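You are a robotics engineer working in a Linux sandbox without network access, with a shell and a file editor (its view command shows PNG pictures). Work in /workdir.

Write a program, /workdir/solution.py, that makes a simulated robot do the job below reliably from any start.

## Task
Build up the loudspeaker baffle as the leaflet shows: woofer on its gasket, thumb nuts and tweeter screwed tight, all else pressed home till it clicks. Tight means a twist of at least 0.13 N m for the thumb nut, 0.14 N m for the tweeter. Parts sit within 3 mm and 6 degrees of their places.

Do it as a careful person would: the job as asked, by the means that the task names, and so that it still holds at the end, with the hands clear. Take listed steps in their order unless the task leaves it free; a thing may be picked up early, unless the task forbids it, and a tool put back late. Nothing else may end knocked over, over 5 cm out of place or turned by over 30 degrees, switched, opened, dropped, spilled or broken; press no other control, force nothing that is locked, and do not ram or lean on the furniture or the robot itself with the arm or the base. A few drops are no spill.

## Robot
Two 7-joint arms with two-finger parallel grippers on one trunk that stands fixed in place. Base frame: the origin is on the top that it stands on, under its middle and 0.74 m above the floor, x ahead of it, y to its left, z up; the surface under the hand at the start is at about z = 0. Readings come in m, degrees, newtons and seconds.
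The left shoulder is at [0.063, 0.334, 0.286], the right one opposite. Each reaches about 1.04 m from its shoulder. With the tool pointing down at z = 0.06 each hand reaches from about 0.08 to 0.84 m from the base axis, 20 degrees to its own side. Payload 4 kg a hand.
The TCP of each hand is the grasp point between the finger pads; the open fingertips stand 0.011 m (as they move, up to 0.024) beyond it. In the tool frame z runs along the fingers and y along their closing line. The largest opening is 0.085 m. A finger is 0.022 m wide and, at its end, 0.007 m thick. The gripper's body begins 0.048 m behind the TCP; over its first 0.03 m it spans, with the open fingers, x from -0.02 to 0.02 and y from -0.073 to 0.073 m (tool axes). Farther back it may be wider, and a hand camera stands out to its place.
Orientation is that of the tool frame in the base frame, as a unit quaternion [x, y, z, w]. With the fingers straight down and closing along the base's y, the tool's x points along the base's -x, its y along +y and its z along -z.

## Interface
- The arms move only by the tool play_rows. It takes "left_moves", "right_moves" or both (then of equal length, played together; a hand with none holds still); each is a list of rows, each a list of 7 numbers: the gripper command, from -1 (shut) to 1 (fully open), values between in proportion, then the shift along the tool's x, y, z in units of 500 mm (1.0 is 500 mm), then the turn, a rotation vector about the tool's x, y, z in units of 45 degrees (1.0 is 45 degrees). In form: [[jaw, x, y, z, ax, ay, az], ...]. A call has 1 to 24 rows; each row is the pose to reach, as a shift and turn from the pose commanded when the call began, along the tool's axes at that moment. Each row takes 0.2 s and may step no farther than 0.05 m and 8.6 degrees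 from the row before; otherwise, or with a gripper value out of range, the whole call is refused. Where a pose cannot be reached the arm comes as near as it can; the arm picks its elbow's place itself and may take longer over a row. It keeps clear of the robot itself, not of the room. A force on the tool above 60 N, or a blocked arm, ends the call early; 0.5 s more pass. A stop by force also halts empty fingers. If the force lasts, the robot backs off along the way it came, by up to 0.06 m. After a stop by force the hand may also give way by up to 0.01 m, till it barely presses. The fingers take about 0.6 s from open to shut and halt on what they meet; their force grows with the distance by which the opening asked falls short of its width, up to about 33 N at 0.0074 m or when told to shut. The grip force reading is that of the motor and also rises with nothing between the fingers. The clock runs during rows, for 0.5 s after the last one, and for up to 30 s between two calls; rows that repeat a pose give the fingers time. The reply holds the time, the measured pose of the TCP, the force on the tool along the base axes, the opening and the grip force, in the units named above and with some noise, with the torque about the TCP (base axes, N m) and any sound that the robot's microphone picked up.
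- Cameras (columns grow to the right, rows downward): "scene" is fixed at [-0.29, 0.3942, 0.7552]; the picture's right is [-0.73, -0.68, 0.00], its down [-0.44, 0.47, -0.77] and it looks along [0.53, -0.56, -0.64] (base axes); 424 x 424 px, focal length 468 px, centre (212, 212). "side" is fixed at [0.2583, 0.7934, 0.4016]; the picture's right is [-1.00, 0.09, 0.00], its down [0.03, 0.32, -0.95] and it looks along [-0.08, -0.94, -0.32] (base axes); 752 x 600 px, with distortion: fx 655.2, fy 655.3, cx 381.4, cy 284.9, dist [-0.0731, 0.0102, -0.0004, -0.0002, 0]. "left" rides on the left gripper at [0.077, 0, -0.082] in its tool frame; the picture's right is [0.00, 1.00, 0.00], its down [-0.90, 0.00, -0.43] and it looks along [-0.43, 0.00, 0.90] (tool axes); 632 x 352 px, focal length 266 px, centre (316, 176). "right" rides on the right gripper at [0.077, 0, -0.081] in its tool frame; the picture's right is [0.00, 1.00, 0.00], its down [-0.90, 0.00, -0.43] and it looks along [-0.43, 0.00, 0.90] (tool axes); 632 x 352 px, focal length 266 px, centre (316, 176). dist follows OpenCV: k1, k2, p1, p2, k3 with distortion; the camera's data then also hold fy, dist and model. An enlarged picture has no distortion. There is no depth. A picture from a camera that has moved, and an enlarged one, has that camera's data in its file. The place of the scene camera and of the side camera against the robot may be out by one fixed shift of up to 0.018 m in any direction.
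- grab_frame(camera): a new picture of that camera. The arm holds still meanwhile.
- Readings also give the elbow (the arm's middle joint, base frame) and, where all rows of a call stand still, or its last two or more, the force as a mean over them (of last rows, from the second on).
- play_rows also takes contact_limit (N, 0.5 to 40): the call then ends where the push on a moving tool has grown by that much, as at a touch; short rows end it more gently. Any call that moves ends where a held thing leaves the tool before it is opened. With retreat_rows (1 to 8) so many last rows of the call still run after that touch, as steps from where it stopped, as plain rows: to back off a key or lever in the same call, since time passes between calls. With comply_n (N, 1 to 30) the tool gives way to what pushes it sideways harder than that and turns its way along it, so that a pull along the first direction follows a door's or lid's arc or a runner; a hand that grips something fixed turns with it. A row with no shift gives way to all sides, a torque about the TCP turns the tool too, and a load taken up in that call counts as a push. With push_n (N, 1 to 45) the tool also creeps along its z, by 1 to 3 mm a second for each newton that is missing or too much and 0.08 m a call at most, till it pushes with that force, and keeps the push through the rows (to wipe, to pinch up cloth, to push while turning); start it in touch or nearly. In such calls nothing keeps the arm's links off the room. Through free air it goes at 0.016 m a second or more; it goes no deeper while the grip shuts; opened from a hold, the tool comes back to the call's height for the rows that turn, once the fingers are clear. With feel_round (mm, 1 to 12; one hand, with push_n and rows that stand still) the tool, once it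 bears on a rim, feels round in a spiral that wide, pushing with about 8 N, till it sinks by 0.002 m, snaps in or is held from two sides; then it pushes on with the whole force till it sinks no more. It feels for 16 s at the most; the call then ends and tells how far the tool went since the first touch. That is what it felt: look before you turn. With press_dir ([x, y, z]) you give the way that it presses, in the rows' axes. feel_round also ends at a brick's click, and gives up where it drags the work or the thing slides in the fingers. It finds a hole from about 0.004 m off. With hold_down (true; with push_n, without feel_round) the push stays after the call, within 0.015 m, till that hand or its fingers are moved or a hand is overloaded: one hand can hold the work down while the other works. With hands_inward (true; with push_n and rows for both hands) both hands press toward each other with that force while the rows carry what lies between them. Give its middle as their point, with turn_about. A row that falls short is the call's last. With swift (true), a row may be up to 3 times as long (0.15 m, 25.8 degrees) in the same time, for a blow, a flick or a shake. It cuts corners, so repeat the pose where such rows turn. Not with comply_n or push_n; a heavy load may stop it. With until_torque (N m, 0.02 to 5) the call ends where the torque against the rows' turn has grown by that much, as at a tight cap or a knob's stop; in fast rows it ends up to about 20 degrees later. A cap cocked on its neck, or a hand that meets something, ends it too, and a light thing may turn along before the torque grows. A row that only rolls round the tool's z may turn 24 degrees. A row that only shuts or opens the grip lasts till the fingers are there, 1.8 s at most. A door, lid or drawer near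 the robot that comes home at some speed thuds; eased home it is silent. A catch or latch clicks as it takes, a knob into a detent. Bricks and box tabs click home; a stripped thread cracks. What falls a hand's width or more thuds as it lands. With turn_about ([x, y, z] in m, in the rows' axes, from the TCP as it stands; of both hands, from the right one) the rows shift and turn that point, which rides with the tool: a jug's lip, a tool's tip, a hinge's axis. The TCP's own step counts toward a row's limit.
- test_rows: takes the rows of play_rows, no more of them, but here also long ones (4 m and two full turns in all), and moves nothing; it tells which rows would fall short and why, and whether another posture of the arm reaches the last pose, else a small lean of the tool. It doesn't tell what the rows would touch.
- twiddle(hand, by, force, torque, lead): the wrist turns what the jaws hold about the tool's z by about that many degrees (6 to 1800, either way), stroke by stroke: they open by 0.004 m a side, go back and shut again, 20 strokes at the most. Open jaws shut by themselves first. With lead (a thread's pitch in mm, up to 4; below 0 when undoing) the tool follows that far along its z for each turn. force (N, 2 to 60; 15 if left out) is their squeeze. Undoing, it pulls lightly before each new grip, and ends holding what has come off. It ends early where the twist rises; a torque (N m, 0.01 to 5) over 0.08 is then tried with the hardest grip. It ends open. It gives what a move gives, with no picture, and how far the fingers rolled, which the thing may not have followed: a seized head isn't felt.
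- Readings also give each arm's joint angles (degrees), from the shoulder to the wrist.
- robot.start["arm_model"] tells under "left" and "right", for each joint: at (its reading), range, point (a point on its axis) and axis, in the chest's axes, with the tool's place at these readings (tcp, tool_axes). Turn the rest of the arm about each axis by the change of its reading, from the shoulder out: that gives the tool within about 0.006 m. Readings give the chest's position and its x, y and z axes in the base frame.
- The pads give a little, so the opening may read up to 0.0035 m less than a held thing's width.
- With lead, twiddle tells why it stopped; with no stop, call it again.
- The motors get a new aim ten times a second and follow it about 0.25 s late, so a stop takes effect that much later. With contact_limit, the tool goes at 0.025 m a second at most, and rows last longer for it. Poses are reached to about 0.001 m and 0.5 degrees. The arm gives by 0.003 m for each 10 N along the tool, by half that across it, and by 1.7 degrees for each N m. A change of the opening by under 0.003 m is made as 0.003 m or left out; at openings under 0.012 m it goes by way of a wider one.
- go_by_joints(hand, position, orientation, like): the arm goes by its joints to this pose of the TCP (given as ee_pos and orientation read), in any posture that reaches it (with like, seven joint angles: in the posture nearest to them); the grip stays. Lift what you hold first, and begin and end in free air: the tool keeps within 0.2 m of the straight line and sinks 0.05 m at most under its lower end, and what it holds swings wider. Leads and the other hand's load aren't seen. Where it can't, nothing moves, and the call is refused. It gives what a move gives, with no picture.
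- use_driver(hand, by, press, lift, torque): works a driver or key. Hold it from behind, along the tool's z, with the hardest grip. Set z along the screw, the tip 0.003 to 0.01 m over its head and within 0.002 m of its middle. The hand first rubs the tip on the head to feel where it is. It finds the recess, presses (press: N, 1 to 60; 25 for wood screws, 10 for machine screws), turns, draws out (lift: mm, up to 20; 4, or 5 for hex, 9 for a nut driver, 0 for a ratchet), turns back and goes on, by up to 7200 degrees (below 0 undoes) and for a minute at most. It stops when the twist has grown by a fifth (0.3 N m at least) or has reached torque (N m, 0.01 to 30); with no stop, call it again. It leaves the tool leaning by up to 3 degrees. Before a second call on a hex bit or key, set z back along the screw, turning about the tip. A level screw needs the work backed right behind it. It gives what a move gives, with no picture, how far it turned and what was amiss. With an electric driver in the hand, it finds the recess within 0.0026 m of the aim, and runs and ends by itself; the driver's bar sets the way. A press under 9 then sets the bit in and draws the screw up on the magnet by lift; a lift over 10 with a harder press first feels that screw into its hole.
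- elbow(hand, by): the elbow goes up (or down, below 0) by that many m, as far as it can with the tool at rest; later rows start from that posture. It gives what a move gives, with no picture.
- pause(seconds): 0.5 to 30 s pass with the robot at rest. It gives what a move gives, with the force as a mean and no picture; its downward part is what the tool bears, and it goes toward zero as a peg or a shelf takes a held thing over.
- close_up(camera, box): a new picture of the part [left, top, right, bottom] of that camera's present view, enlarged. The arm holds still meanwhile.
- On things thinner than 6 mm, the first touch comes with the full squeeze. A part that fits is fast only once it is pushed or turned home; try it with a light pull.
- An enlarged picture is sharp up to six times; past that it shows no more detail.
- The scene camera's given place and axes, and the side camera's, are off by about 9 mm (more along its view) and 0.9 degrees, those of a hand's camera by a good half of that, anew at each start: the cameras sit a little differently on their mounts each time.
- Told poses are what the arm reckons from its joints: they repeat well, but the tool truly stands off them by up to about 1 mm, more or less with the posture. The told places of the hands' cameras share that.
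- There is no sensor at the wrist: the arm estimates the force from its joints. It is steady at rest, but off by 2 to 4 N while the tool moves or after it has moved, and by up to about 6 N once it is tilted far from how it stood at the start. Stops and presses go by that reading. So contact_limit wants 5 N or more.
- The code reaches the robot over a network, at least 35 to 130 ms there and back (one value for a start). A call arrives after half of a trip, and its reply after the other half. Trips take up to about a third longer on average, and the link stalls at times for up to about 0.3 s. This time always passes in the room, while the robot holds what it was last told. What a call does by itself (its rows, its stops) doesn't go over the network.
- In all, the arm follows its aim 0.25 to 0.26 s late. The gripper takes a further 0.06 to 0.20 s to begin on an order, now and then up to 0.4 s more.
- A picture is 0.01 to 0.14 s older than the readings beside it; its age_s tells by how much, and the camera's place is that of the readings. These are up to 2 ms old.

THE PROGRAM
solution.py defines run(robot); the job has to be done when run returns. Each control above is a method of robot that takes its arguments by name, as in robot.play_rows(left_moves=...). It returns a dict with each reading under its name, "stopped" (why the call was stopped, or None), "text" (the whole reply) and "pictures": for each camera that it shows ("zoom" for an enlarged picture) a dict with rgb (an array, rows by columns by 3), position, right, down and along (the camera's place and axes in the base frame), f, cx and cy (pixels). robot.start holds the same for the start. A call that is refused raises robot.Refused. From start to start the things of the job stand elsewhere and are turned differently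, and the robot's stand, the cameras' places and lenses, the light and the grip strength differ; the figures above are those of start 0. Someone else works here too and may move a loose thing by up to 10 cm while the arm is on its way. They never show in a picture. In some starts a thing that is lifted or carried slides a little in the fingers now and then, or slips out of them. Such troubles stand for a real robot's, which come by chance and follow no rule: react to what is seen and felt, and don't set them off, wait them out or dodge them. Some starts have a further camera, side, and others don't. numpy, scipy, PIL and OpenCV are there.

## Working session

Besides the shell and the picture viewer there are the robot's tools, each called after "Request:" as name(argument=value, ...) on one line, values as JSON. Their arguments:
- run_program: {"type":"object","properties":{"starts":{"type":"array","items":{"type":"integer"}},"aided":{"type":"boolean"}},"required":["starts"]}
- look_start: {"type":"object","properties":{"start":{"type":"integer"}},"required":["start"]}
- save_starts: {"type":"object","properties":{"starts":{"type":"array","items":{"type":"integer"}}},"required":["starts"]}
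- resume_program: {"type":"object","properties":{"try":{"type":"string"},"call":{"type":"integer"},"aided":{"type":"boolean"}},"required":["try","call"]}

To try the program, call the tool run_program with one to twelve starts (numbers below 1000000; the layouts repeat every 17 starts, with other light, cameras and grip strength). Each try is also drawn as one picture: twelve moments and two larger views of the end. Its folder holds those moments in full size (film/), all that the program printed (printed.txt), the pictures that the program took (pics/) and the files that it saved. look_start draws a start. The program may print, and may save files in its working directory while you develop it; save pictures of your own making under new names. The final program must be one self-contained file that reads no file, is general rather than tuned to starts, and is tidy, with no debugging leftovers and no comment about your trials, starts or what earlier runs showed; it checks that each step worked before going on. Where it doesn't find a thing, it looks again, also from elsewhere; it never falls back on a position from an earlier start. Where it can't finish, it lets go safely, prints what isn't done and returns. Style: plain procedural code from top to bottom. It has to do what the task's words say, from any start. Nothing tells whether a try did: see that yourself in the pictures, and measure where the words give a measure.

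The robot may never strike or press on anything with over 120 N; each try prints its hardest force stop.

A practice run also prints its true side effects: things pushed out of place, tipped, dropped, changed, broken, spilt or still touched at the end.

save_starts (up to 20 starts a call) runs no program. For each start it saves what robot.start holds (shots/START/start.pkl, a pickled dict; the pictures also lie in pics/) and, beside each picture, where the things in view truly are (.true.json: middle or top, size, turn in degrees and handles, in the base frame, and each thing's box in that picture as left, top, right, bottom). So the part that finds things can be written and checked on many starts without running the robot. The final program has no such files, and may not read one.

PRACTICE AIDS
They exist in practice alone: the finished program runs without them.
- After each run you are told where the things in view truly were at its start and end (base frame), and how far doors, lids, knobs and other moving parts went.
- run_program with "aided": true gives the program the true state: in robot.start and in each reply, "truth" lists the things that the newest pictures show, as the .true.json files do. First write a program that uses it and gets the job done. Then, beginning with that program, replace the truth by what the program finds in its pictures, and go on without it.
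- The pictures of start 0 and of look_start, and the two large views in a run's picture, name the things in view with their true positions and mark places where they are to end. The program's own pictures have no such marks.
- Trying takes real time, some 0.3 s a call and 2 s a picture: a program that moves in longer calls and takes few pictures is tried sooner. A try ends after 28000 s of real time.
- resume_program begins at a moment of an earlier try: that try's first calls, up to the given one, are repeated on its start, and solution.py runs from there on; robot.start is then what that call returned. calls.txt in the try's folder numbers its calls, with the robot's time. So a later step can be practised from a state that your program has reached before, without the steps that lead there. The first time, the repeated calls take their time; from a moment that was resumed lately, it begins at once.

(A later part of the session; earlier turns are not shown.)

```bash
cd /workdir && sed -n 520,1000p solution.py
```

```text
    """For each tool pose, the least gap between its balls and the bench or the bodies."""
    points = (balls[:, :3] @ tools[:, :3, :3].transpose(0, 2, 1) + tools[:, None, :3, 3]).reshape(-1, 3)
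    radii = np.tile(balls[:, 3], len(tools))
    gaps, lowest = np.minimum(points[:, 2] - radii, enough), points[:, 2] - radii - enough
    for solids, T in bodies:
        for shape, middle, half in solids:
            centre, reach = apply(T, middle), np.abs(T[:3, :3]) @ half
            near = np.flatnonzero(lowest < centre[2] + reach[2])
            for k in (1, 0):
                near = near[np.abs(points[near, k] - centre[k]) < reach[k] + radii[near] + enough]
            out = np.abs((points[near] - centre) @ T[:3, :3])
            if shape == "drum":
                out[:, 0], out[:, 1] = np.hypot(out[:, 0], out[:, 1]), -1
            out -= half
            gap = np.linalg.norm(np.maximum(out, 0), axis=1) + np.minimum(out.max(1), 0)
            gaps[near] = np.minimum(gaps[near], gap - radii[near])
    return gaps.reshape(len(tools), -1).min(1)


def about(axis, angles):
    return Rotation.from_rotvec(np.outer(angles, axis))


def stances(hand, tools):
    """Tool poses in terms that suit the arm: the wrist's distance and bearing from the shoulder, the TCP's height,
    the tool's lean (two numbers) and its roll, which is 0 with the camera on the far side (m and radians)."""
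    wrist = tools[:, :3, 3] - WRIST * tools[:, :3, 2] - SHOULDERS[hand]
    bearing = np.arctan2(wrist[:, 1], wrist[:, 0])
    local = (about(Z, -bearing) * Rotation.from_matrix(tools[:, :3, :3])).as_matrix()
    lean = unit(np.cross(-Z, local[:, :, 2])) * np.arccos(np.clip(-local[:, 2:, 2], -1, 1))
    camera = Rotation.from_rotvec(-lean).apply(local[:, :, 0])
    return np.column_stack([np.hypot(wrist[:, 0], wrist[:, 1]), bearing, tools[:, 2, 3], lean[:, :2],
                            np.arctan2(camera[:, 1], camera[:, 0])])


def tools_at(hand, stance):
    """The inverse of stances."""
    distance, bearing, height, lean_x, lean_y, roll = stance.T
    turns = about(Z, bearing) * Rotation.from_rotvec(np.column_stack([lean_x, lean_y, 0 * roll])) * about(Z, roll)
    tools = np.tile(np.eye(4), (len(stance), 1, 1))
    tools[:, :3, :3] = turns.as_matrix() @ DOWN[:3, :3]
    tools[:, :3, 3] = SHOULDERS[hand] + about(Z, bearing).apply(X) * distance[:, None] + WRIST * tools[:, :3, 2]
    tools[:, 2, 3] = height
    return tools


def joint_angles(hand, tools):
    """The joint angles (degrees) for each tool pose, with the elbow straight up."""
    wrist = tools[:, :3, 3] - WRIST * tools[:, :3, 2] - SHOULDERS[hand]
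    bearing, out = np.arctan2(wrist[:, 1], wrist[:, 0]), np.hypot(wrist[:, 0], wrist[:, 1])
    bend = np.arccos(np.clip(((wrist ** 2).sum(1) - UPPER_ARM ** 2 - FOREARM ** 2) / (2 * UPPER_ARM * FOREARM), -1, 1))
    pitch = np.arctan2(out, wrist[:, 2]) - np.arctan2(FOREARM * np.sin(bend), UPPER_ARM + FOREARM * np.cos(bend))
    rest = (about(Z, bearing) * about(Y, pitch + bend)).inv().as_matrix() @ tools[:, :3, :3] * (-1, -1, 1)
    sign = np.where(rest[:, 0, 2] < 0, -1, 1)
    side = 1 if hand == "left" else -1
    return np.degrees(np.column_stack([
        -side * bearing, pitch, 0 * bend, bend,
        side * np.arctan2(sign * rest[:, 1, 2], sign * rest[:, 0, 2]),
        sign * np.arccos(np.clip(rest[:, 2, 2], -1, 1)),
        side * np.arctan2(sign * rest[:, 2, 1], -sign * rest[:, 2, 0])]))


def toward_limits(hand, tools):
    """For each tool pose, how near the arm is to each of its limits: 0 when far from it, 1 at it."""
    joints, stance = np.abs(joint_angles(hand, tools)), stances(hand, tools)
    return np.maximum([(joints[:, 3] - 130) / 13, (45 - joints[:, 3]) / 25, (joints[:, 5] - 95) / 18,
                       (joints[:, 0] - 110) / 50, (np.degrees(np.abs(stance[:, 5])) - 100) / 65,
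                       (0.17 - stance[:, 0]) / 0.02], 0)


def strain(hand, tools):
    """How awkward each tool pose is for the arm: 0 when easy, infinite when out of reach."""
    shares = toward_limits(hand, tools)
    return np.where((shares > 1).any(0), np.inf, 2 * (shares ** 2).sum(0))


def between(hand, a, b):
    """Tool poses from one stance to another, in small steps."""
    count = int(max(np.abs(b - a) / (0.008, 0.015, 0.008, 0.02, 0.02, 0.06))) + 2
    return tools_at(hand, np.linspace(a, b, count))


def ways_out(hand, tool, bodies, balls):
    """Short clear moves from the pose to one with free air over it, the shortest first."""
    need = min(clearance(bodies, tool[None], balls)[0], ROOM) - 1 * MM
    for step in sorted(grid((0.12, 0.04), (0.12, 0.04)), key=np.linalg.norm):
        aside = shift(*step, 0.1 * np.linalg.norm(step)) @ tool
        a, b, c = stances(hand, np.array([tool, aside, shift(0, 0, max(0.22 - aside[2, 3], 0)) @ aside]))
        leg, upward = between(hand, a, b), between(hand, b, c)
        if strain(hand, upward).max() < np.inf and clearance(bodies, np.vstack([leg, upward]), balls).min() > need:
            yield leg


def route(hand, start, goal, bodies, balls):
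    """The lowest way up, across and down from start to goal that keeps clear: its three legs, or None."""
    ends = np.array([start, goal])
    a, b = stances(hand, ends)
    gaps, limit = clearance(bodies, ends, balls), max(toward_limits(hand, ends).max(), 1) + 0.1
    for height in np.arange(min(a[2], b[2]), 0.42, 0.015):
        up, over = a.copy(), b.copy()
        up[2], over[2] = max(a[2], height), max(b[2], height)
        legs = [between(hand, a, up), between(hand, up, over), between(hand, over, b)]
        gone = np.linalg.norm(legs[1][:, None, :3, 3] - ends[:, :3, 3], axis=2)
        needs = [gaps[0], (gaps + 0.15 * gone).min(1), gaps[1]]
        if toward_limits(hand, np.vstack(legs)).max() < limit and all(
                (clearance(bodies, legs[k], balls) > np.minimum(needs[k], ROOM) - 1 * MM).all() for k in (1, 0, 2)):
            return legs
    return None


def way_up(hand, tool, bodies, balls):
    """The legs of a clear way to a high pose near the shoulder, from which the hand can swing past the whole room."""
    for leg in islice(ways_out(hand, tool, bodies, balls), 10):
        drawn_in = tools_at(hand, stances(hand, leg[-1:]) * (0, 1, 0, 0, 0, 1) + (0.36, 0, 0.3, 0, 0, 0))[0]
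        legs = route(hand, leg[-1], drawn_in, bodies, balls)
        if legs:
            return [leg, *legs]
    return None


def roundabout(hand, start, goal, bodies, balls):
    """The legs of a clear way that first gets out into free air at both ends, or None."""
    first, last = (next(ways_out(hand, T, bodies, balls), None) for T in (start, goal))
    if first is None or last is None:
        return None
    across = route(hand, first[-1], last[-1], bodies, balls)
    if across:
        return [first, *across, last[::-1]]
    up, down = (way_up(hand, T, bodies, balls) for T in (start, goal))
    across = up and down and route(hand, up[-1][-1], down[-1][-1], bodies, balls)
    return across and [*up, *across, *(leg[::-1] for leg in down[::-1])]


# ---------------------------------------------------------------- moving a hand

def require(condition, what):
    """Break off the present attempt unless the condition holds."""
    if not condition:
        raise RuntimeError(what)


def trust(job, condition, what):
    """Like require, for a condition that fails if the room is not as it was last seen."""
    job["unsure"] |= not condition
    require(condition, what)


def command(job, control, **arguments):
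    reply = getattr(job["robot"], control)(**arguments)
    if "left_ee_pos" in reply:
        job["reading"] = reply
        for sound in re.findall("snap|click|pop", reply["text"].partition("heard:")[2]):
            job["clicked"] = sound != "pop"
    return reply


def tool_pose(job, hand):
    return pose(job["reading"][hand + "_ee_pos"], Rotation.from_quat(job["reading"][hand + "_orientation"]).as_matrix())


def opening(job, hand):
    return job["reading"][hand + "_gripper_width"]


def in_time(job):
    return job["reading"]["time_s"] < job["begun"] + PATIENCE


def whole_hand(job, hand):
    return hand_solids(opening(job, hand)), tool_pose(job, hand)


def raised(T, height):
    return shift(0, 0, height) @ T


def rows_from(job, hand, tools):
    """The rows that lead from the pose last asked of the hand through these poses."""
    rows, turn = [], np.zeros(3)
    for T in tools:
        d = difference(job["aim"][hand], T)
        turn = min((d[3:], d[3:] - 2 * np.pi * unit(d[3:])), key=lambda v: np.linalg.norm(v - turn))
        rows.append([job["jaw"][hand], *(d[:3] / 0.5).tolist(), *(np.degrees(turn) / 45).tolist()])
    return {hand + "_moves": rows}


def play(job, hand, tools, **options):
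    """Take the tool through these poses, one a row; the last reply.

    The joints move in small jumps, so the pose asked is a better base for the next rows than the pose read,
    as long as the two agree.
    """
    for first in range(0, len(tools), 20):
        some = tools[first:first + 20]
        reply = command(job, "play_rows", **rows_from(job, hand, some), **options)
        error = difference(some[-1], tool_pose(job, hand))
        astray = reply["stopped"] or "push_n" in options or np.linalg.norm(error[:3]) > 1.3 * MM
        job["aim"][hand] = some[-1] @ nudge(error if astray else 0.3 * error)
        if reply["stopped"]:
            break
    return reply


def paced(tools, stride):
    """Rows along a finely stepped way, slower at its ends."""
    steps = np.array([apart(a, b) for a, b in zip(tools, tools[1:])])
    effort = np.concatenate([[0], np.cumsum(np.maximum(steps[:, 0] / stride, steps[:, 1] / 8) + 1e-9)])
    count = int(effort[-1]) + 2
    marks = np.interp(np.arange(1, count + 1), [0, 1, count - 1, count], [0, 0.5, count - 1.5, count - 1])
    places = np.interp(marks / (count - 1) * effort[-1], effort, np.arange(len(tools)))
    firsts = np.minimum(places.astype(int), len(tools) - 2)
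    return [tools[k] @ nudge((p - k) * difference(tools[k], tools[k + 1])) for k, p in zip(firsts, places)]


def straight(job, hand, goal, stride=0.03, rest=0, **options):
    """Move the tool along a straight line, and keep it there for some rows."""
    return play(job, hand, paced([job["aim"][hand], goal], stride) + [goal] * rest, **options)


def check_way(job, reply):
    """A move through free air has to end with nothing lost and nothing touched."""
    require("left the tool" not in (reply["stopped"] or ""), "the part slipped out of the fingers")
    trust(job, not reply["stopped"], "the hand met something")


def settle(job, hand, goal, within=0.8 * MM):
    """Bring the tool as exactly to a nearby pose as its joints allow."""
    for _ in range(4):
        check_way(job, straight(job, hand, goal, rest=1, contact_limit=12))
        if near(tool_pose(job, hand), goal, within, 0.5):
            break
    require(near(tool_pose(job, hand), goal, 2.5 * MM, 2), "the hand fell short")


def near(A, B, distance, degrees):
    return np.all(np.less(apart(A, B), (distance, degrees)))


def set_jaws(job, hand, width):
    job["jaw"][hand] = float(np.clip(2 * width / WIDEST - 1, -1, 1))
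    return play(job, hand, [job["aim"][hand]])


def sample(tools, count):
    return [tools[round(k)] for k in np.linspace(0, len(tools) - 1, min(len(tools), count))]


def reachable(job, hand, tools):
    """Whether the arm says that it can follow these poses from where it stands."""
    try:
        return "every row is in reach" in command(job, "test_rows", **rows_from(job, hand, sample(tools, 24)))["text"]
    except job["robot"].Refused:
        return False


def way_to(job, hand, start, goal, load=None, width=WIDEST, beside=None):
    """Rows that lead clear of everything from start to goal, or None.

    load is what the hand carries; beside is the other hand, unless that is taken to be parked.
    """
    balls = hand_balls(width)
    if load:
        balls = np.concatenate([balls, load_balls(KINDS[load["thing"]["name"]], load["held"])])
    bodies = obstacles(job, load and load["thing"]) + [beside or (hand_solids(WIDEST), parking(other(hand)))]
    legs = route(hand, start, goal, bodies, balls) or roundabout(hand, start, goal, bodies, balls)
    if not legs:
        return None
    legs = [leg for leg in legs if not near(leg[0], leg[-1], 1 * MM, 0.5)]
    return [T for leg in legs for T in paced(leg, 0.035 if load else 0.045)] + [goal]


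def travel(job, hand, goal, load=None):
    """Go to a pose in free air."""
    tools = way_to(job, hand, job["aim"][hand], goal, load, opening(job, hand), whole_hand(job, other(hand)))
    require(tools and reachable(job, hand, tools), "no way leads there")
    check_way(job, play(job, hand, tools))
    if not near(tool_pose(job, hand), goal, 3 * MM, 2):
        settle(job, hand, goal)


def parking(hand):
    side = 1 if hand == "left" else -1
    return tools_at(hand, np.array([[0.36, 0.6 * side, 0.3, 0, 0, 0]]))[0]


def straighten(job, hand, goal):
    """Go by the joints to a high pose, so that the arm ends with its elbow up and its wrist unwound."""
    command(job, "go_by_joints", hand=hand, position=goal[:3, 3].tolist(),
            orientation=Rotation.from_matrix(goal[:3, :3]).as_quat().tolist(),
            like=joint_angles(hand, goal[None])[0].tolist())
    job["aim"][hand] = tool_pose(job, hand)


def unwind(job, hand, tool):
    """Roll the hand back to a pose that it has had, the way that unwinds the wrist, and put its elbow up again."""
    wound = job["reading"][hand + "_joint angles"][6] * np.sign(SHOULDERS[hand][1])
    angle = wrap(wound + heading((inverse(job["aim"][hand]) @ tool)[:2, 0])) - wound
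    play(job, hand, [job["aim"][hand] @ spin(Z, a) for a in np.linspace(0, angle, int(abs(angle) / 20) + 2)])
    if abs(job["reading"][hand + "_joint angles"][2]) > 25:
        command(job, "elbow", hand=hand, by=0.3)
        job["aim"][hand] = tool_pose(job, hand)


def park(job, hand):
    """Take an empty hand out of the way."""
    if apart(tool_pose(job, hand), parking(hand))[0] > 0.02:
        travel(job, hand, parking(hand))
    if abs(job["reading"][hand + "_joint angles"][2]) > 25:
        straighten(job, hand, parking(hand))


def park_both(job):
    """Take both hands out of the way, as far as they can go; one may be hemmed in till the other has gone."""
    for hand in ("left", "right", "left"):
        with suppress(RuntimeError, job["robot"].Refused):
            park(job, hand)


def other(hand):
    return "right" if hand == "left" else "left"


# ---------------------------------------------------------------- choosing how to take and bring a part

BACK = 45 * MM
STEEPEST = 61


def grip_on(place, lean, supports):
    """The tool's pose in a hold's frame that lays the pads on most of its face, or None.

    The fingertips stay over the supports, given as (the hold's frame, the height to stay over).
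    """
    turn = spin(Y, 180 + lean)
    across, along = turn[[0, 2], 0], turn[[0, 2], 2]
    middle = place["face"].mean(0)
    tips = middle + np.mgrid[-24:24.1:0.5, -24:24.1:0.5].reshape(2, -1).T * MM
    for frame, level in supports + place["fences"]:
        up = frame[2, [0, 2]]
        lowest = tips @ up - 11 * MM * abs(across @ up) - 14 * MM * max(along @ up, 0)
        tips = tips[lowest + frame[2, 3] > level - 1e-6]
    offsets = place["face"] - tips[:, None]
    inside = np.minimum(11 * MM - np.abs(offsets @ across), 18 * MM - np.abs(offsets @ along + 18 * MM))
    cover = np.clip(inside / (3 * MM), 0, 1).mean(1)
    if not len(tips) or cover.max() < 0.03:
        return None, 0
    best = np.argmax(cover - 2 * np.linalg.norm(tips - 8 * MM * along - middle, axis=1))
    return shift(tips[best, 0], 0, tips[best, 1]) @ turn @ shift(0, 0, -fingertip(place["width"])), cover[best]


def ease(hand, tools, width, bodies):
    """For each pose in which the fingers are to shut or open: its cost, the opening and the shift that leads away."""
    best = np.full(len(tools), np.inf), np.zeros(len(tools)), np.zeros((len(tools), 3))
    upward = np.tile(BACK * Z, (len(tools), 1))
    for extra, spare, away in ((0, 16, upward), (1, 8, upward), (2, 10, -BACK * tools[:, :3, 2]), (3, 5, upward)):
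        gap = min(width + spare * MM, WIDEST)
        line_out = np.repeat(tools[None], 4, 0)
        line_out[:, :, :3, 3] += np.array([0.08, 0.35, 0.7, 1])[:, None, None] * away
        cost = extra + np.maximum(strain(hand, tools), strain(hand, line_out[-1]))
        some = np.flatnonzero(cost < best[0])
        if not len(some):
            continue
        room = clearance(bodies, line_out[:, some].reshape(-1, 4, 4), hand_balls(gap)).reshape(4, -1).min(0)
        room = np.minimum(room, clearance(bodies, line_out[-1, some], hand_balls(WIDEST)))
        free = np.minimum(*(clearance(bodies, tools[some], hand_balls(w)) for w in (gap, width))) > -1.1 * MM
        cost[some] += np.where(free & (room > 0.5 * MM), 12 * np.exp(-np.maximum(room, 0) / (1.5 * MM)), np.inf)
        better = some[cost[some] < best[0][some]]
        best[0][better], best[1][better], best[2][better] = cost[better], gap, away[better]
    return best


def upright_ways(kind, poses, frame, lean, cant):
    """Of the poses and their look-alike turns, those in which the leaning tool comes from above and closes level."""
    turned = np.array([T @ spin(Z, angle) for T in poses for angle in range(0, 360, kind["turn"])])
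    tools = turned @ frame @ spin(Y, 180 + lean)
    good = (np.abs(tools[:, 2, 1]) < np.sin(np.radians(cant))) & (-tools[:, 2, 2] > np.cos(np.radians(STEEPEST)))
    return turned[good], np.flatnonzero(good) // (360 // kind["turn"])


def transfers(job, thing, sources, targets, final, extras=None, spare=False):
    """Ways to take the thing from one of the source poses to one of the target poses, the easiest first."""
    kind, bodies, plans = KINDS[thing["name"]], obstacles(job, thing), []
    cant = kind.get("cant", 5) if spare else 5
    level = inverse(thing["ground"])
    for place in kind["holds"] + (kind.get("spares", []) if spare else []):
        for lean in kind["leans"] if final else range(-180, 180, 15):
            starts, source = upright_ways(kind, level @ sources, place["frame"], lean, cant)
            ends, target = upright_ways(kind, targets, place["frame"], lean, cant)
            if not len(starts) or not len(ends):
                continue
            lowest = kind["floor"] if kind["floor"] < 0 else 1.2 * MM
            supports = [(starts[0] @ place["frame"], lowest),
                        (ends[0] @ place["frame"], ends[0][2, 3] + kind["floor"] if final else lowest + 0.3 * MM)]
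            grip, cover = grip_on(place, lean, supports)
            if grip is None:
                continue
            grip, starts = place["frame"] @ grip, thing["ground"] @ starts
            tilts = np.degrees(np.arccos(np.clip([-(T @ grip)[2, 2] for T in (starts[0], ends[0])], -1, 1)))
            for hand in SHOULDERS:
                taking = ease(hand, starts @ grip, place["width"], bodies)
                if np.isinf(taking[0]).all():
                    continue
                leaving = ease(hand, ends @ grip, place["width"], bodies)
                eyes = unit((ends @ grip @ MOUNT)[:, :3, 3] - ends[:, :3, 3])
                leaving[0][:] += 1.5 * final / np.maximum(eyes[:, 2], 0.1)
                rolls = [stances(hand, T @ grip)[:, 5] for T in (starts, ends)]
                cost = taking[0][:, None] + leaving[0] + 0.3 * np.abs(rolls[0][:, None] - rolls[1])
                cost += ((tilts / 40) ** 2).sum() - 2 * cover + (0 if extras is None else extras[target])
                for number in set(source):
                    mine = np.where((source == number)[:, None], cost, np.inf)
                    for i, j in zip(*np.unravel_index(np.argsort(mine, None)[:12:4], cost.shape)):
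                        if np.isfinite(mine[i, j]):
                            plans.append(dict(
                                cost=cost[i, j], hand=hand, grip=grip, width=place["width"], final=final,
                                source=number, start=starts[i], end=ends[j],
                                taking=(taking[1][i], taking[2][i]), leaving=(leaving[1][j], leaving[2][j])))
    return sorted(plans, key=lambda plan: plan["cost"])


def free_spots(job, thing, count=5):
    """Places on the mat, near the thing, with room all round."""
    places = apply(named(job, "mat")[0]["pose"], np.mgrid[-0.19:0.13:0.02, -0.31:0.32:0.02, 0:1].reshape(3, -1).T)
    radius = np.linalg.norm(np.ptp(skin(body(KINDS[thing["name"]])), axis=0)) / 2
    heights = np.array([pose(p) for p in places])
    flat = [(solids, shift(0, 0, 0.5) @ T) for solids, T in obstacles(job, thing)]
    room = clearance(flat, shift(0, 0, 0.5) @ heights, np.array([[0, 0, 0.005, radius]]), 0.05)
    cost = np.where(room > 5 * MM, 0.1 * np.linalg.norm(places - thing["pose"][:3, 3], axis=1) - room, np.inf)
    spots = []
    while len(spots) < count and np.isfinite(cost.min()):
        spots.append(places[cost.argmin()])
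        cost[np.linalg.norm(places - spots[-1], axis=1) < 0.07] = np.inf
    return spots


def detours(job, thing, goal):
    """Ways to lay the thing on a free spot so that it can be taken better from there."""
    kind, plans = KINDS[thing["name"]], []
    for rank, rest in enumerate(kind["rests"] + kind.get("stops", [])):
        stops = [pose(spot) @ spin(Z, yaw) @ resting(kind, rest)
                 for spot in free_spots(job, thing) for yaw in yaws(kind, rest, 30)]
        onward = np.full(len(stops), 30.0 + 10 * rank)
        for plan in transfers(job, dict(thing, ground=np.eye(4)), stops, [goal], True) if stops else ():
            onward[plan["source"]] = min(onward[plan["source"]], plan["cost"])
        for spare in (False, True) if stops else ():
            if not any(plan["cost"] < 20 for plan in plans):
                plans += transfers(job, thing, [thing["pose"]], stops, False, onward + 4 + 3 * spare, spare)
    return plans


def plans_for(job, thing, goal):
    """Ways to go on with the thing, straight to its goal or by way of a free spot, the easiest first."""
    plans = transfers(job, thing, [thing["pose"]], [goal], True)
    if not plans or plans[0]["cost"] > 10:
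        plans += detours(job, thing, goal)
    return sorted(plans, key=lambda plan: plan["cost"])



# ---------------------------------------------------------------- looking with the hands' cameras

MOUNT = pose((0.077, 0, -0.0817), axes((-0.4308, 0, 0.9025), Y))
FINGER_EDGES = np.array([
    ((-11, 42.9, -24), (-11, 42.9, 5)), ((-5, 42.9, 11), (6, 42.9, 11)), ((11, 49.6, -12), (11, 49.6, 5)),
    ((11, 44.5, -24), (11, 44.5, 3)), ((9.5, 44, 9.1), (9.5, 49.5, 9.1)), ((11, 44.5, -26.6), (11, 49.5, -26.6))])
OPEN_FINGERS = dict(solids=[], lines=[line(*edge) for side in (-1, 1) for edge in FINGER_EDGES * (1, side, 1)])


def picture(job, hand, frame=None):
    """A picture of the hand's camera, or of a part [left, top, right, bottom] of it."""
    if frame is None:
        shot = command(job, "grab_frame", camera=hand)["pictures"][hand]
    else:
        shot = command(job, "close_up", camera=hand, box=[int(v) for v in frame])["pictures"]["zoom"]
    tool = tool_pose(job, hand)
    return dict(pose=tool @ job["mount"][hand], f=shot["f"], centre=np.array([shot["cx"], shot["cy"]]) - 0.5,
                rgb=np.asarray(shot["rgb"], np.float32), fields={},
                screens=[(pads(opening(job, hand)), tool), whole_hand(job, other(hand))])


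def close_up(job, hand, points, margin):
    """A picture of the points and of a margin (m) round them."""
```

```bash
cd /workdir && sed -n 1000,1500p solution.py
```

```text
    """A picture of the points and of a margin (m) round them."""
    camera = dict(job["lens"][hand], pose=tool_pose(job, hand) @ job["mount"][hand])
    pixels, size = project(camera, points), camera["size"]
    border = margin * camera["f"] / np.linalg.norm(points.mean(0) - camera["pose"][:3, 3])
    low, high = np.clip(pixels.min(0) - border, 0, size), np.clip(pixels.max(0) + border, 0, size)
    extent = size * max(((high - low) / size).max(), 0.2)
    corner = np.clip((low + high - extent) / 2, 0, size - extent)
    return picture(job, hand, [*corner, *(corner + extent)])


def calibrate(job, hand):
    """Find how the camera truly sits on the hand, from where it sees the open fingers; False if it does not."""
    job["mount"][hand] = MOUNT
    whole = picture(job, hand)
    job["lens"][hand] = dict(f=whole["f"], centre=whole["centre"], size=np.array(whole["rgb"].shape[1::-1]))
    view = dict(picture(job, hand, (130, 190, 502, 352)), pose=MOUNT, screens=[])
    shifts = np.tile(np.eye(4), (21 * 21 * 31, 1, 1))
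    shifts[:, :3, 3] = grid((12, 1.2), (12, 1.2), (18, 1.2)) * MM @ MOUNT[:3, :3].T
    scores = edge_scores(view, shifts, *visible_edges(view, OPEN_FINGERS, np.eye(4)), 1.6)
    fits = [refine(view, OPEN_FINGERS, shifts[k], MOUNT, [4 * MM] * 3 + [0.01] * 3) for k in np.argsort(-scores)[:12]]
    seen, share = max(fits, key=lambda fit: fit[1])
    job["mount"][hand] = inverse(seen) @ MOUNT
    return share > 0.7


def middle_of(kind, T):
    points = apply(T, skin(body(kind)))
    return (points.min(0) + points.max(0)) / 2


def in_front(job, thing):
    """What may hide the thing, as (solids, pose)."""
    return [(masses(KINDS[t["name"]]), t["pose"]) for t in job["things"] if t is not thing]


def search(view, kind, T, frame, reach, screens):
    """The pose at which the outline best follows the picture's edges, within reach along and about the frame's axes."""
    points, directions = visible_edges(view, kind, T, screens, 8)
    if len(points) < 12:
        return T
    world = apply(T, points)
    pixel = np.median(np.linalg.norm(world - view["pose"][:3, 3], axis=1)) / view["f"]
    levers = np.array([1, 1, 1] + [np.percentile(np.linalg.norm(world - frame[:3, 3], axis=1), 80)] * 3)
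    blur = np.clip((reach * levers).max() / pixel / 14, 1.0, 4.0)
    moves = grid(*zip(reach, np.maximum(1.5 * blur * pixel / levers, np.divide(reach, 12))))
    poses = np.tile(np.eye(4), (len(moves), 1, 1))
    poses[:, :3, :3], poses[:, :3, 3] = Rotation.from_rotvec(moves[:, 3:]).as_matrix(), moves[:, :3]
    poses = frame @ poses @ inverse(frame) @ T
    every = len(points) // 150 + 1
    return poses[edge_scores(view, poses, points[::every], directions[::every], blur).argmax()]


def match(view, kind, T, frame, likely, possible, screens=()):
    """Fit a part that is likely to be near T but may be farther off; its pose and the share of its edges seen."""
    close = refine(view, kind, T, frame, likely, screens)
    if close[1] > 0.8:
        return close
    found = search(view, kind, T, frame, np.array(possible), screens)
    far = refine(view, kind, found, found @ inverse(T) @ frame, np.maximum(likely, 0.3 * np.array(possible)), screens)
    return far if far[1] > close[1] + 0.06 else close


def match_lying(view, kind, T, middle, reach, twist, screens):
    """Fit a part that rests within reach (m) and twist (degrees, about the middle) of T."""
    twist = 0 if spins_freely(kind, T) else np.radians(twist)
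    return match(view, kind, T, pose(middle), [2 * MM, 2 * MM, 0.3 * MM, 0, 0, min(twist, 0.02)],
                 [reach, reach, 0, 0, 0, twist], screens)


def match_aslant(view, kind, T, screens, most):
    """Fit a part that lies near T but leans on something, by up to so many degrees more or less."""
    eye, middle, points = view["pose"][:3, 3], middle_of(kind, T), apply(T, skin(body(kind)))
    twist, fits = 0 if spins_freely(kind, T) else 0.1, []
    for tilt in np.radians(grid((most, 10), (most, 10), (0, 1))):
        move = pose(middle) @ nudge([0, 0, 0, *tilt]) @ pose(-middle)
        rise = points[:, 2].min() - apply(move, points)[:, 2].min()
        frame = pose(middle + (eye - middle) * rise / (eye - middle)[2])
        S = frame @ pose(-middle) @ move @ T
        S = search(view, kind, S, frame, np.array([7 * MM, 7 * MM, 0, 0, 0, twist]), screens)
        for _ in range(2):
            S, share = refine(view, kind, S, frame, [2 * MM, 2 * MM, 3 * MM, 0.06, 0.06, 0.03], screens)
        fits.append((S, share))
    return max(fits, key=lambda fit: fit[1])


def put(job, thing, T):
    """Note where a thing is; all that is fitted to it goes along."""
    for t in job["things"]:
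        if t["host"] is thing:
            put(job, t, T @ inverse(thing["pose"]) @ t["pose"])
    thing["pose"] = T


def locate(job, hand, thing):
    """Measure where a loose thing lies, from close by; False if it is not where it was."""
    kind, T, screens = KINDS[thing["name"]], thing["pose"], in_front(job, thing)
    view = close_up(job, hand, apply(T, skin(body(kind))), 15 * MM)
    if thing["ground"][2, 2] > 0.9999:
        S, share = match_lying(view, kind, T, middle_of(kind, T), 9 * MM, 15, screens)
        S = raised(S, T[2, 3] - S[2, 3])
    else:
        S, share = match_aslant(view, kind, T, screens, 10)
    if share > kind.get("sure", 0.48):
        thing.update(pose=S, ground=S @ inverse(T) @ thing["ground"])
    return share > kind.get("sure", 0.48)


def follow_baffle(job, hand):
    """The baffle is loose on the bench: see where it is now."""
    baffle = named(job, "baffle")[0]
    T, share = match_lying(picture(job, hand), KINDS["baffle"], baffle["pose"], tool_pose(job, hand)[:3, 3],
                           8 * MM, 10, in_front(job, baffle))
    if share > 0.4:
        put(job, baffle, raised(T, -T[2, 3]))
    return share > 0.4


def see_load(job, view, likely=(1 * MM, 0.5 * MM, 1 * MM, 0.005, 0.03, 0.005)):
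    """Measure how the load sits in the fingers; False if it is not seen there."""
    load = job["load"]
    tool = tool_pose(job, load["hand"])
    pinch = tool @ shift(0, 0, fingertip(opening(job, load["hand"])) - 8 * MM)
    kind = KINDS[load["thing"]["name"]]
    T, share = match(view, kind, tool @ load["held"], pinch, likely, [9 * MM, 0, 9 * MM, 0, 0.3, 0],
                     in_front(job, load["thing"]))
    if share > kind.get("sure", 0.48):
        load["thing"]["pose"], load["held"] = T, inverse(tool) @ T
    return share > kind.get("sure", 0.48)


def match_host(job, view, host, place, likely):
    """Fit the thing that takes a part, with all that is printed on it: roughly first, then closely."""
    kind, T = KINDS[host["name"]], host["pose"]
    for reach, twist in ((7 * MM, 0.08), (1.8 * MM, 0)):
        T, share = match(view, dict(kind, lines=kind.get("printed", [])), T, pose((T @ place)[:3, 3]),
                         likely, [reach, reach, 0, 0, 0, twist], in_front(job, host))
    return T, share


def see_host(job, view, host, place):
    """Measure where the thing is that takes a part; False if it is not where it was."""
    T, share = match_host(job, view, host, place, [1.5 * MM, 1.5 * MM, 0.7 * MM, 0, 0, 0.005])
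    if share > 0.35:
        root = host["host"] or host
        put(job, root, T @ inverse(host["pose"]) @ root["pose"])
    return share > 0.35


def see_load_from_side(job, view, host, place):
    """Measure the load in a picture of the other hand, whose camera is first placed by what it sees of the host."""
    T, share = match_host(job, view, host, place, [3 * MM, 3 * MM, 3 * MM, 0.004, 0.004, 0.01])
    view["pose"] = host["pose"] @ inverse(T) @ view["pose"]
    return share > 0.35 and see_load(job, view, (1.5 * MM, 0, 1.5 * MM, 0, 0.05, 0))


def side_views(job, hand, marks):
    """Tool poses from which the hand's camera sees marks by the other hand's fingers from the side, the best first."""
    spot, worker = marks.mean(0), whole_hand(job, other(hand))
    samples = grid((180, 15), (8, 8), (90, 30), (15, 15), (0.03, 0.03)) + (0, 36, 0, 15, 0.22)
    bearing, rise, roll, lean = np.radians(samples[:, :4].T)
    rays = (about(Z, bearing) * about(Y, -rise)).apply(X)
    tools = np.tile(np.eye(4), (len(samples), 1, 1))
    tools[:, :3, :3] = (about(Z, bearing) * about(Y, lean) * about(Z, roll)).as_matrix() @ DOWN[:3, :3]
    eyes = spot + rays * samples[:, 4:]
    tools[:, :3, 3] = eyes - tools[:, :3, :3] @ MOUNT[:3, 3]
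    seen = np.einsum("ni,nij->nj", -rays, tools[:, :3, :3] @ MOUNT[:3, :3])
    sideways = np.abs(rays @ worker[1][:3, 1])
    costs = strain(hand, tools) + 8 * np.abs(sideways - 0.7) + 10 * samples[:, 4] + 0.3 * np.abs(roll) + lean
    costs -= 3 * rays[:, 1] * SHOULDERS[hand][1]
    in_view = (np.abs(seen[:, :2]) < (0.9, 0.45) * seen[:, 2:]).all(1)
    good = np.flatnonzero(in_view & (sideways > 0.4) & np.isfinite(costs))
    bodies = obstacles(job) + [worker, (worker[0], raised(worker[1], 35 * MM))]
    good = good[clearance(bodies, tools[good], hand_balls(WIDEST)) > 15 * MM]
    screens = in_front(job, job["load"]["thing"]) + [worker]
    for k in good:
        covered = [hidden(solids, apply(inverse(T), marks), apply(inverse(T), eyes[k]))
                   for solids, T in screens + [(pads(WIDEST), tools[k])]]
        costs[k] += 8 * np.any(covered, axis=0).mean()
    return tools[good[np.argsort(costs[good])]]


def watch(job, place):
    """Bring the free hand to where it sees the load's underside and its place from the side; False if it cannot."""
    hand, kind = other(job["load"]["hand"]), KINDS[job["load"]["thing"]["name"]]
    points = skin(body(kind), 4 * MM)
    points = points[points[:, 2] < 3 * MM]
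    marks = apply(raised(place, kind["entry"] + 4 * MM), points)
    for tool in side_views(job, hand, marks)[:40:2]:
        way = way_to(job, hand, job["aim"][hand], tool, beside=whole_hand(job, other(hand)))
        if way and reachable(job, hand, way):
            job["jaw"][hand] = 1.0
            travel(job, hand, tool)
            return True
    return False


def see_in_place(job, hand, thing, host, place):
    """Measure a part that has been set on its place: its offset from there, or None if it is not seen there."""
    kind = KINDS[thing["name"]]
    follow_baffle(job, hand)
    view = close_up(job, hand, apply(thing["pose"], skin(body(kind))), 30 * MM)
    see_host(job, view, host, place)
    T, share = match(view, kind, thing["pose"], pose(thing["pose"][:3, 3]), [0.4 * MM, 0.4 * MM, 3 * MM, 0.01, 0.01, 0],
                     [0, 0, 6 * MM, 0, 0, 0], in_front(job, thing))
    return apply(inverse(host["pose"] @ place), T[:3, 3]) if share > kind.get("sure", 0.48) else None


# ---------------------------------------------------------------- finding things

TILE = (105, 0, 527, 235)
GROUNDS = ["mat", "baffle", "gasket", "woofer", "board"]  # what a fallen part may lie on
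BY_SIZE = ["woofer", "gasket", "board", "tweeter", "tube", "large coil", "small coil", "bass capacitor",
           "treble capacitor", "resistor", "nut"]


def uncovered(view, bodies):
    """Which pixels show none of these bodies."""
    mask = np.ones(view["rgb"].shape[:2], np.uint8)
    for solids, T in [*bodies, *view["screens"]]:
        for solid in solids:
            points = np.maximum(apply(T, skin([solid], max(solid[2].max() / 5, 2 * MM))), (-9, -9, 0))
            points = points[(points - view["pose"][:3, 3]) @ view["pose"][:3, 2] > 0.02]
            if len(points):
                cv2.fillConvexPoly(mask, cv2.convexHull(np.rint(project(view, points)).astype(np.int32)), 0)
    return cv2.erode(mask, np.ones((5, 5)))


def mat_colour(view, mat, mask):
    """The mat's colour in this picture."""
    pixels = project(view, apply(mat, grid((0.15, 0.01), (0.34, 0.01), (0, 1))))
    columns, rows = np.rint(pixels[in_picture(view, pixels)]).astype(int).T
    colours = view["rgb"][rows, columns][mask[rows, columns] > 0]
    return np.median(colours, axis=0) if len(colours) > 20 else np.median(view["rgb"], axis=(0, 1))


def tinted(view, reference, tint):
    """Which pixels have a part's colour, given as ranges of brightness, redness and blueness against the mat's."""
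    red, green, blue = np.log((cv2.GaussianBlur(view["rgb"], (0, 0), 1) + 1) / (reference + 1)).transpose(2, 0, 1)
    shades = np.dstack([green, red - green, blue - green])
    return ((shades > np.array(tint)[:, 0]) & (shades < np.array(tint)[:, 1])).all(2).astype(np.float32)


def level_map(view, mask, colour, z, pixel):
    """A picture's edges and colour marks within the mask, redrawn as a map of the level z, and each cell's place."""
    rows, columns = view["rgb"].shape[:2]
    eye = view["pose"][:3, 3]
    corners = np.clip(on_level(view, [(0, 0), (columns, 0), (0, rows), (columns, rows)], z), eye - 0.55, eye + 0.55)
    x, y = np.meshgrid(*(np.arange(corners[:, k].min(), corners[:, k].max(), pixel) for k in (0, 1)))
    places = np.dstack([x, y, np.full(x.shape, z)])
    pixels = project(view, places).astype(np.float32)
    soft = cv2.GaussianBlur(np.dstack([view["rgb"], colour]), (0, 0), 0.4 * pixel * view["f"] / (eye[2] - z))
    chart = cv2.remap(soft, pixels, None, cv2.INTER_LINEAR, borderMode=cv2.BORDER_REPLICATE)
    layers = np.dstack([edge_field(dict(rgb=chart[..., :3], fields={}), 1.2), chart[..., 3]])
    return (layers * cv2.remap(mask, pixels, None, cv2.INTER_NEAREST)[..., None]).astype(np.float32), places


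def pattern(kind, T, points, directions, pixel, half):
    """What a level map shows of a part at T: its edges, and its colour inside the rim but not outside."""
    out = np.zeros((2 * half + 1, 2 * half + 1, 3), np.float32)
    cells = np.rint(apply(T, points) / pixel).astype(int) + half
    dx, dy, _ = (directions @ T[:3, :3].T).T
    np.add.at(out, (cells[:, 1], cells[:, 0]), np.column_stack([dy * dy - dx * dx, -2 * dx * dy, 0 * dx]) / len(cells))
    foot = np.zeros(out.shape[:2], np.uint8)
    for solid in body(kind):
        corners = np.rint(apply(T, skin([solid], solid[2].max() / 2))[:, :2] / pixel).astype(np.int32) + half
        cv2.fillConvexPoly(foot, cv2.convexHull(corners), 1)
    inside, outside = foot - cv2.erode(foot, np.ones((11, 11))), cv2.dilate(foot, np.ones((9, 9))) - foot
    out[..., 2] = 2 * inside / inside.sum() - outside / outside.sum()
    return out


def likely_poses(view, mask, colour, kind, T):
    """The poses, lying as at T, that best suit the picture's edges and colours, each with its score; the best first."""
    spread = apply(T, skin(body(kind)))[:, :2]
    radius = np.linalg.norm(spread, axis=1).max()
    pixel = max(radius / 30, 1 * MM)
    points, directions = outline(kind, apply(inverse(T), 2 * Z), 1.5 * pixel)
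    heights = apply(T, points)[:, 2]
    level = np.percentile(heights, 65)
    keep = (np.abs(heights - level) < 3 * pixel + 2 * MM) & (np.abs(directions @ T[2, :3]) < 0.5)
    layers, places = level_map(view, mask, colour, level, pixel)
    half = int(radius / pixel) + 6
    padded = np.pad(layers, ((half, half), (half, half), (0, 0)))
    best, best_yaw = np.full(layers.shape[:2], -1.0), np.zeros(layers.shape[:2])
    for yaw in yaws(kind, T, 180 / half):
        shape = pattern(kind, spin(Z, yaw) @ T, points[keep], directions[keep], pixel, half)
        score = cv2.matchTemplate(padded, shape, cv2.TM_CCORR)
        best_yaw[score > best], best = yaw, np.maximum(score, best)
    peaks = np.argwhere((best >= cv2.dilate(best, np.ones((half, half)))) & (best > 1))
    found = [(best[r, c], pose(places[r, c] * (1, 1, 0)) @ spin(Z, best_yaw[r, c]) @ T) for r, c in peaks]
    return sorted(found, key=lambda f: -f[0])


def look_alikes(kind, T):
    """The poses that a part at T is easily mistaken for, T among them."""
    middle = apply(T, body(kind)[0][1])
    reverse = pose(middle) @ spin(Z, 180) @ pose(-middle) @ T
    return [T] if spins_freely(kind, T) or (kind["turn"] <= 180 and T[2, 2] > 0.99) else [T, reverse]


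def best_match(view, kind, T, reach, twist, screens):
    fits = [match_lying(view, kind, S, middle_of(kind, S), reach, twist, screens) for S in look_alikes(kind, T)]
    return max(fits, key=lambda fit: fit[1])


def is_over(solid, T, point, margin=0):
    """Whether the point lies over or under a solid's bounds."""
    return (np.abs(apply(inverse(T), point) - solid[1])[:2] < solid[2][:2] + margin).all()


def top_of(solid, T):
    return apply(T, solid[1] + solid[2])[2]


def size_of(kind):
    return np.ptp(skin(body(kind)), axis=0).max()


def on_bench(job, point):
    x, y, _ = apply(inverse(named(job, "mat")[0]["pose"]), point)
    return x < 0.34 and -0.47 < y < 0.46 and point[0] > -0.05


def grounds(job, name, fallen):
    """The things on which a loose part of that name may lie."""
    return [t for t in job["things"] if (fallen and t["name"] in GROUNDS and t["name"] != name)
            or (t["name"], name) == ("stand", "gasket")]


def all_but(job, things):
    return [t for t in job["things"] if not any(t is u for u in things)]


def guesses(job, view, name, fallen):
    """Where a loose part may lie in this picture, as (share of its outline seen, pose); the best first."""
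    kind, mat, beneath = KINDS[name], named(job, "mat")[0], grounds(job, name, fallen)
    others = [(KINDS[t["name"]], t["pose"]) for t in all_but(job, beneath)]
    mask = uncovered(view, [(body(k), T) for k, T in others] + [(FURNITURE, mat["pose"])])
    colour = tinted(view, view["mat"], kind["tint"])
    tops = [(KINDS[t["name"]]["solids"][0], t["pose"]) for t in beneath if t["name"] in ("mat", "baffle", "board")]
    levels = [(0, None)] + [(top_of(*top), top) for top in tops] + [(8 * MM, None)] * (name == "gasket")
    found = []
    for level, top in levels:
        for rest in kind["rests"] + (kind.get("falls", []) if fallen else []):
            lying = raised(resting(kind, rest), level)
            found += [(score, T) for score, T in likely_poses(view, mask, colour, kind, lying)
                      if on_bench(job, T[:3, 3]) and (not top or is_over(*top, middle_of(kind, T)))]
    fits = []
    for score, T in sorted(found, key=lambda f: -f[0])[:12 if fallen else 8 * len(kind["rests"])]:
        S, share = best_match(view, kind, T, min(0.2 * size_of(kind), 16 * MM), 8, [(masses(k), T) for k, T in others])
        fits.append((share + 0.3 * score, share, raised(S, T[2, 3] - S[2, 3])))
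    return [fit[1:] for fit in sorted(fits, key=lambda fit: -fit[0])]


def missing(job):
    """The names of the parts that are not all known, the large ones first."""
    return [name for name in BY_SIZE if len(named(job, name)) < sum(step[0] == name for step in STEPS)]


def look_for(job, hand, name, view):
    """Note a part that the picture shows lying as usual, if an enlarged picture confirms it; False if there is none."""
    kind, screens = KINDS[name], in_front(job, None)
    for T in [T for share, T in guesses(job, view, name, False)[:3] if share > 0.45]:
        zoom = close_up(job, hand, apply(T, skin(body(kind))), 15 * MM)
        S, share = best_match(zoom, kind, T, 6 * MM, 8, screens)
        if share > 0.55:
            job["things"].append(dict(name=name, pose=raised(S, T[2, 3] - S[2, 3]), ground=np.eye(4), host=None))
            if name == "gasket" and not named(job, "stand"):
                S, _ = best_match(zoom, KINDS["stand"], pose(S[:3, 3] * (1, 1, 0)), 5 * MM, 45, screens)
                job["things"].append(dict(name="stand", pose=S, host=None))
            return True
    return False


def levels_near(job, name, point):
    """The heights on which a fallen part may have come to lie round a point, its own places among them."""
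    kind, levels = KINDS[name], [0]
    reach = size_of(kind) / 2 + 5 * MM
    for t in grounds(job, name, True):
        levels += [top_of(solid, t["pose"]) for solid in KINDS[t["name"]]["solids"]
                   if is_over(solid, t["pose"], point, reach)]
    for part, host, place, _ in STEPS:
        for seat in [t["pose"] @ place for t in named(job, host) if part == name]:
            levels += [seat[2, 3] + kind["seat"]] * int(np.linalg.norm((seat[:3, 3] - point)[:2]) < reach)
    return [z for k, z in enumerate(levels) if z < point[2] + 30 * MM and all(abs(z - y) > 2 * MM for y in levels[:k])]


def examine(job, name, view, spot, turn):
    """Look from close by at a spot that the picture shows, and try all ways in which a fallen part may lie there.

    Returns the share of its outline seen, its pose and the plane that it lies on.
    """
    kind = KINDS[name]
    size, fits = size_of(kind), []
    hand = go_over(job, spot, spot[2] + size + 70 * MM, turn)
    if not hand:
        return 0, None, None
    zoom = close_up(job, hand, spot[None], 0.6 * size + 15 * MM)
    screens = [(masses(KINDS[t["name"]]), t["pose"]) for t in all_but(job, grounds(job, name, True))]
    for level in levels_near(job, name, spot):
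        for rank, rest in enumerate(kind["rests"] + kind.get("falls", [])):
            T = raised(resting(kind, rest), level)
            middle = on_level(view, project(view, spot), middle_of(kind, T)[2])
            for yaw in yaws(kind, T, 30):
                S = pose(middle * (1, 1, 0)) @ spin(Z, yaw) @ T
                S, share = match_lying(zoom, kind, S, middle, 0.1 * size + 5 * MM, 16, screens)
                fits.append((share - 0.01 * rank, raised(S, T[2, 3] - S[2, 3]), shift(0, 0, level)))
    fits.sort(key=lambda fit: -fit[0])
    for _, T, ground in fits[:3] if 0.2 < fits[0][0] < 0.8 else ():
        for S in look_alikes(kind, T):
            aslant, share = match_aslant(zoom, kind, S, screens, 30)
            fits.append((share - 0.08, aslant, aslant @ inverse(S) @ ground))
    return max(fits, key=lambda fit: fit[0])


def look_for_fallen(job, name, view, turn, examined):
    """Note a part that the picture shows lying anyhow, if a look from close by confirms it; False if there is none."""
    for share, T in guesses(job, view, name, True)[:6]:
        spot = middle_of(KINDS[name], T)
        if share > 0.25 and not any(np.linalg.norm((spot - p)[:2]) < 12 * MM for p in examined):
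            examined.append(spot)
            share, T, ground = examine(job, name, view, spot, turn)
            if share > 0.58:
                job["things"].append(dict(name=name, pose=T, ground=ground, host=None, fallen=True))
                return True
    return False


def forget_moved(job, view, hint):
    """Forget the loose parts round the hint that the picture does not show where they were."""
    for thing in [t for t in job["things"] if t["name"] in BY_SIZE and not t["host"]]:
        kind, T = KINDS[thing["name"]], thing["pose"]
        middle = middle_of(kind, T)
        if np.linalg.norm((middle - hint)[:2]) < 0.15 and in_picture(view, project(view, middle), 20):
            if match_lying(view, kind, T, middle, 3 * MM, 3, in_front(job, thing))[1] < 0.45:
                job["things"] = all_but(job, [thing])


def go_over(job, point, height, turn):
    """Bring a camera over a point of the bench; the hand that carries it, or None."""
    require(in_time(job), "the search takes too long")
    tools = np.array([shift(point[0], point[1], height + up) @ spin(Z, turn + extra) @ shift(0.02, 0, 0) @ DOWN
                      for up in (0, 0.07) for extra in (0, 60, -60, 120, -120)])
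    tools = tools[clearance(obstacles(job), tools, hand_balls(WIDEST)) > ROOM]
    options = [(3 * k + strain(hand, tool[None])[0] + np.linalg.norm(point - SHOULDERS[hand]), hand, k)
               for k, tool in enumerate(tools) for hand in SHOULDERS]
    for cost, hand, k in sorted(options):
        way = np.isfinite(cost) and way_to(job, hand, job["aim"][hand], tools[k])
        if way:
            park(job, other(hand))
            if reachable(job, hand, way):
                job["jaw"][hand] = 1.0
                travel(job, hand, tools[k])
                return hand
    return None


def baffle_shape(job):
    """The baffle's shape, with all that is fitted to it as bulk that hides some of its edges."""
    bulk = [(shape, apply(inverse(named(job, "baffle")[0]["pose"]) @ t["pose"], middle), half)
            for t in job["things"] if t["host"] for shape, middle, half in masses(KINDS[t["name"]])]
    return dict(KINDS["baffle"], bulk=bulk)


def note_place(job, name, T):
    """Note where one of the room's loose things stands on the bench."""
    if not named(job, name):
        job["things"].append(dict(name=name, pose=T, host=None))
    put(job, named(job, name)[0], raised(T, -T[2, 3]))


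def find_baffle(job):
    """Find the baffle, wherever it lies, and the mat under it."""
    kind = baffle_shape(job)
    for point in ((0.44, -0.16, 0), (0.44, 0.1, 0), (0.4, -0.4, 0), (0.3, -0.16, 0)):
        hand = go_over(job, np.array(point), 0.33, 0)
        if not hand:
            continue
        view = picture(job, hand)
        colour = tinted(view, np.median(view["rgb"], axis=(0, 1)), kind["tint"])
        rough = likely_poses(view, uncovered(view, []), colour, KINDS["baffle"], np.eye(4))
        fits = [best_match(view, kind, T, 10 * MM, 5, []) for _, T in rough[:4]]
        T, share = max(fits, key=lambda fit: fit[1], default=(None, 0))
        if share > 0.6 and not named(job, "mat"):
            middle = T[:3, 3] * (1, 1, 0)
            mat, mat_share = match_lying(view, KINDS["mat"], pose(middle), middle, 0.11, 6, [(masses(kind), T)])
            if mat_share > 0.55:
                note_place(job, "mat", mat)
        if share > 0.6 and named(job, "mat"):
            note_place(job, "baffle", T)
            return
    raise RuntimeError("the baffle and its mat are not to be seen")


def find_leaflet(job):
    """The leaflet stands loose somewhere behind the mat, in the way of the hands."""
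    kind, mat = KINDS["leaflet"], named(job, "mat")[0]["pose"]
    stands = [mat @ at(174 + x, y, 0) @ spin(Z, yaw) @ kind["rests"][0]
              for x, y, yaw in grid((70, 70), (70, 70), (32, 8))]
    for point in ((0.17, -0.2, 0), (0.17, -0.05, 0), (0.12, 0.1, 0)):
        hand = go_over(job, apply(mat, point), 0.33, 0)
```

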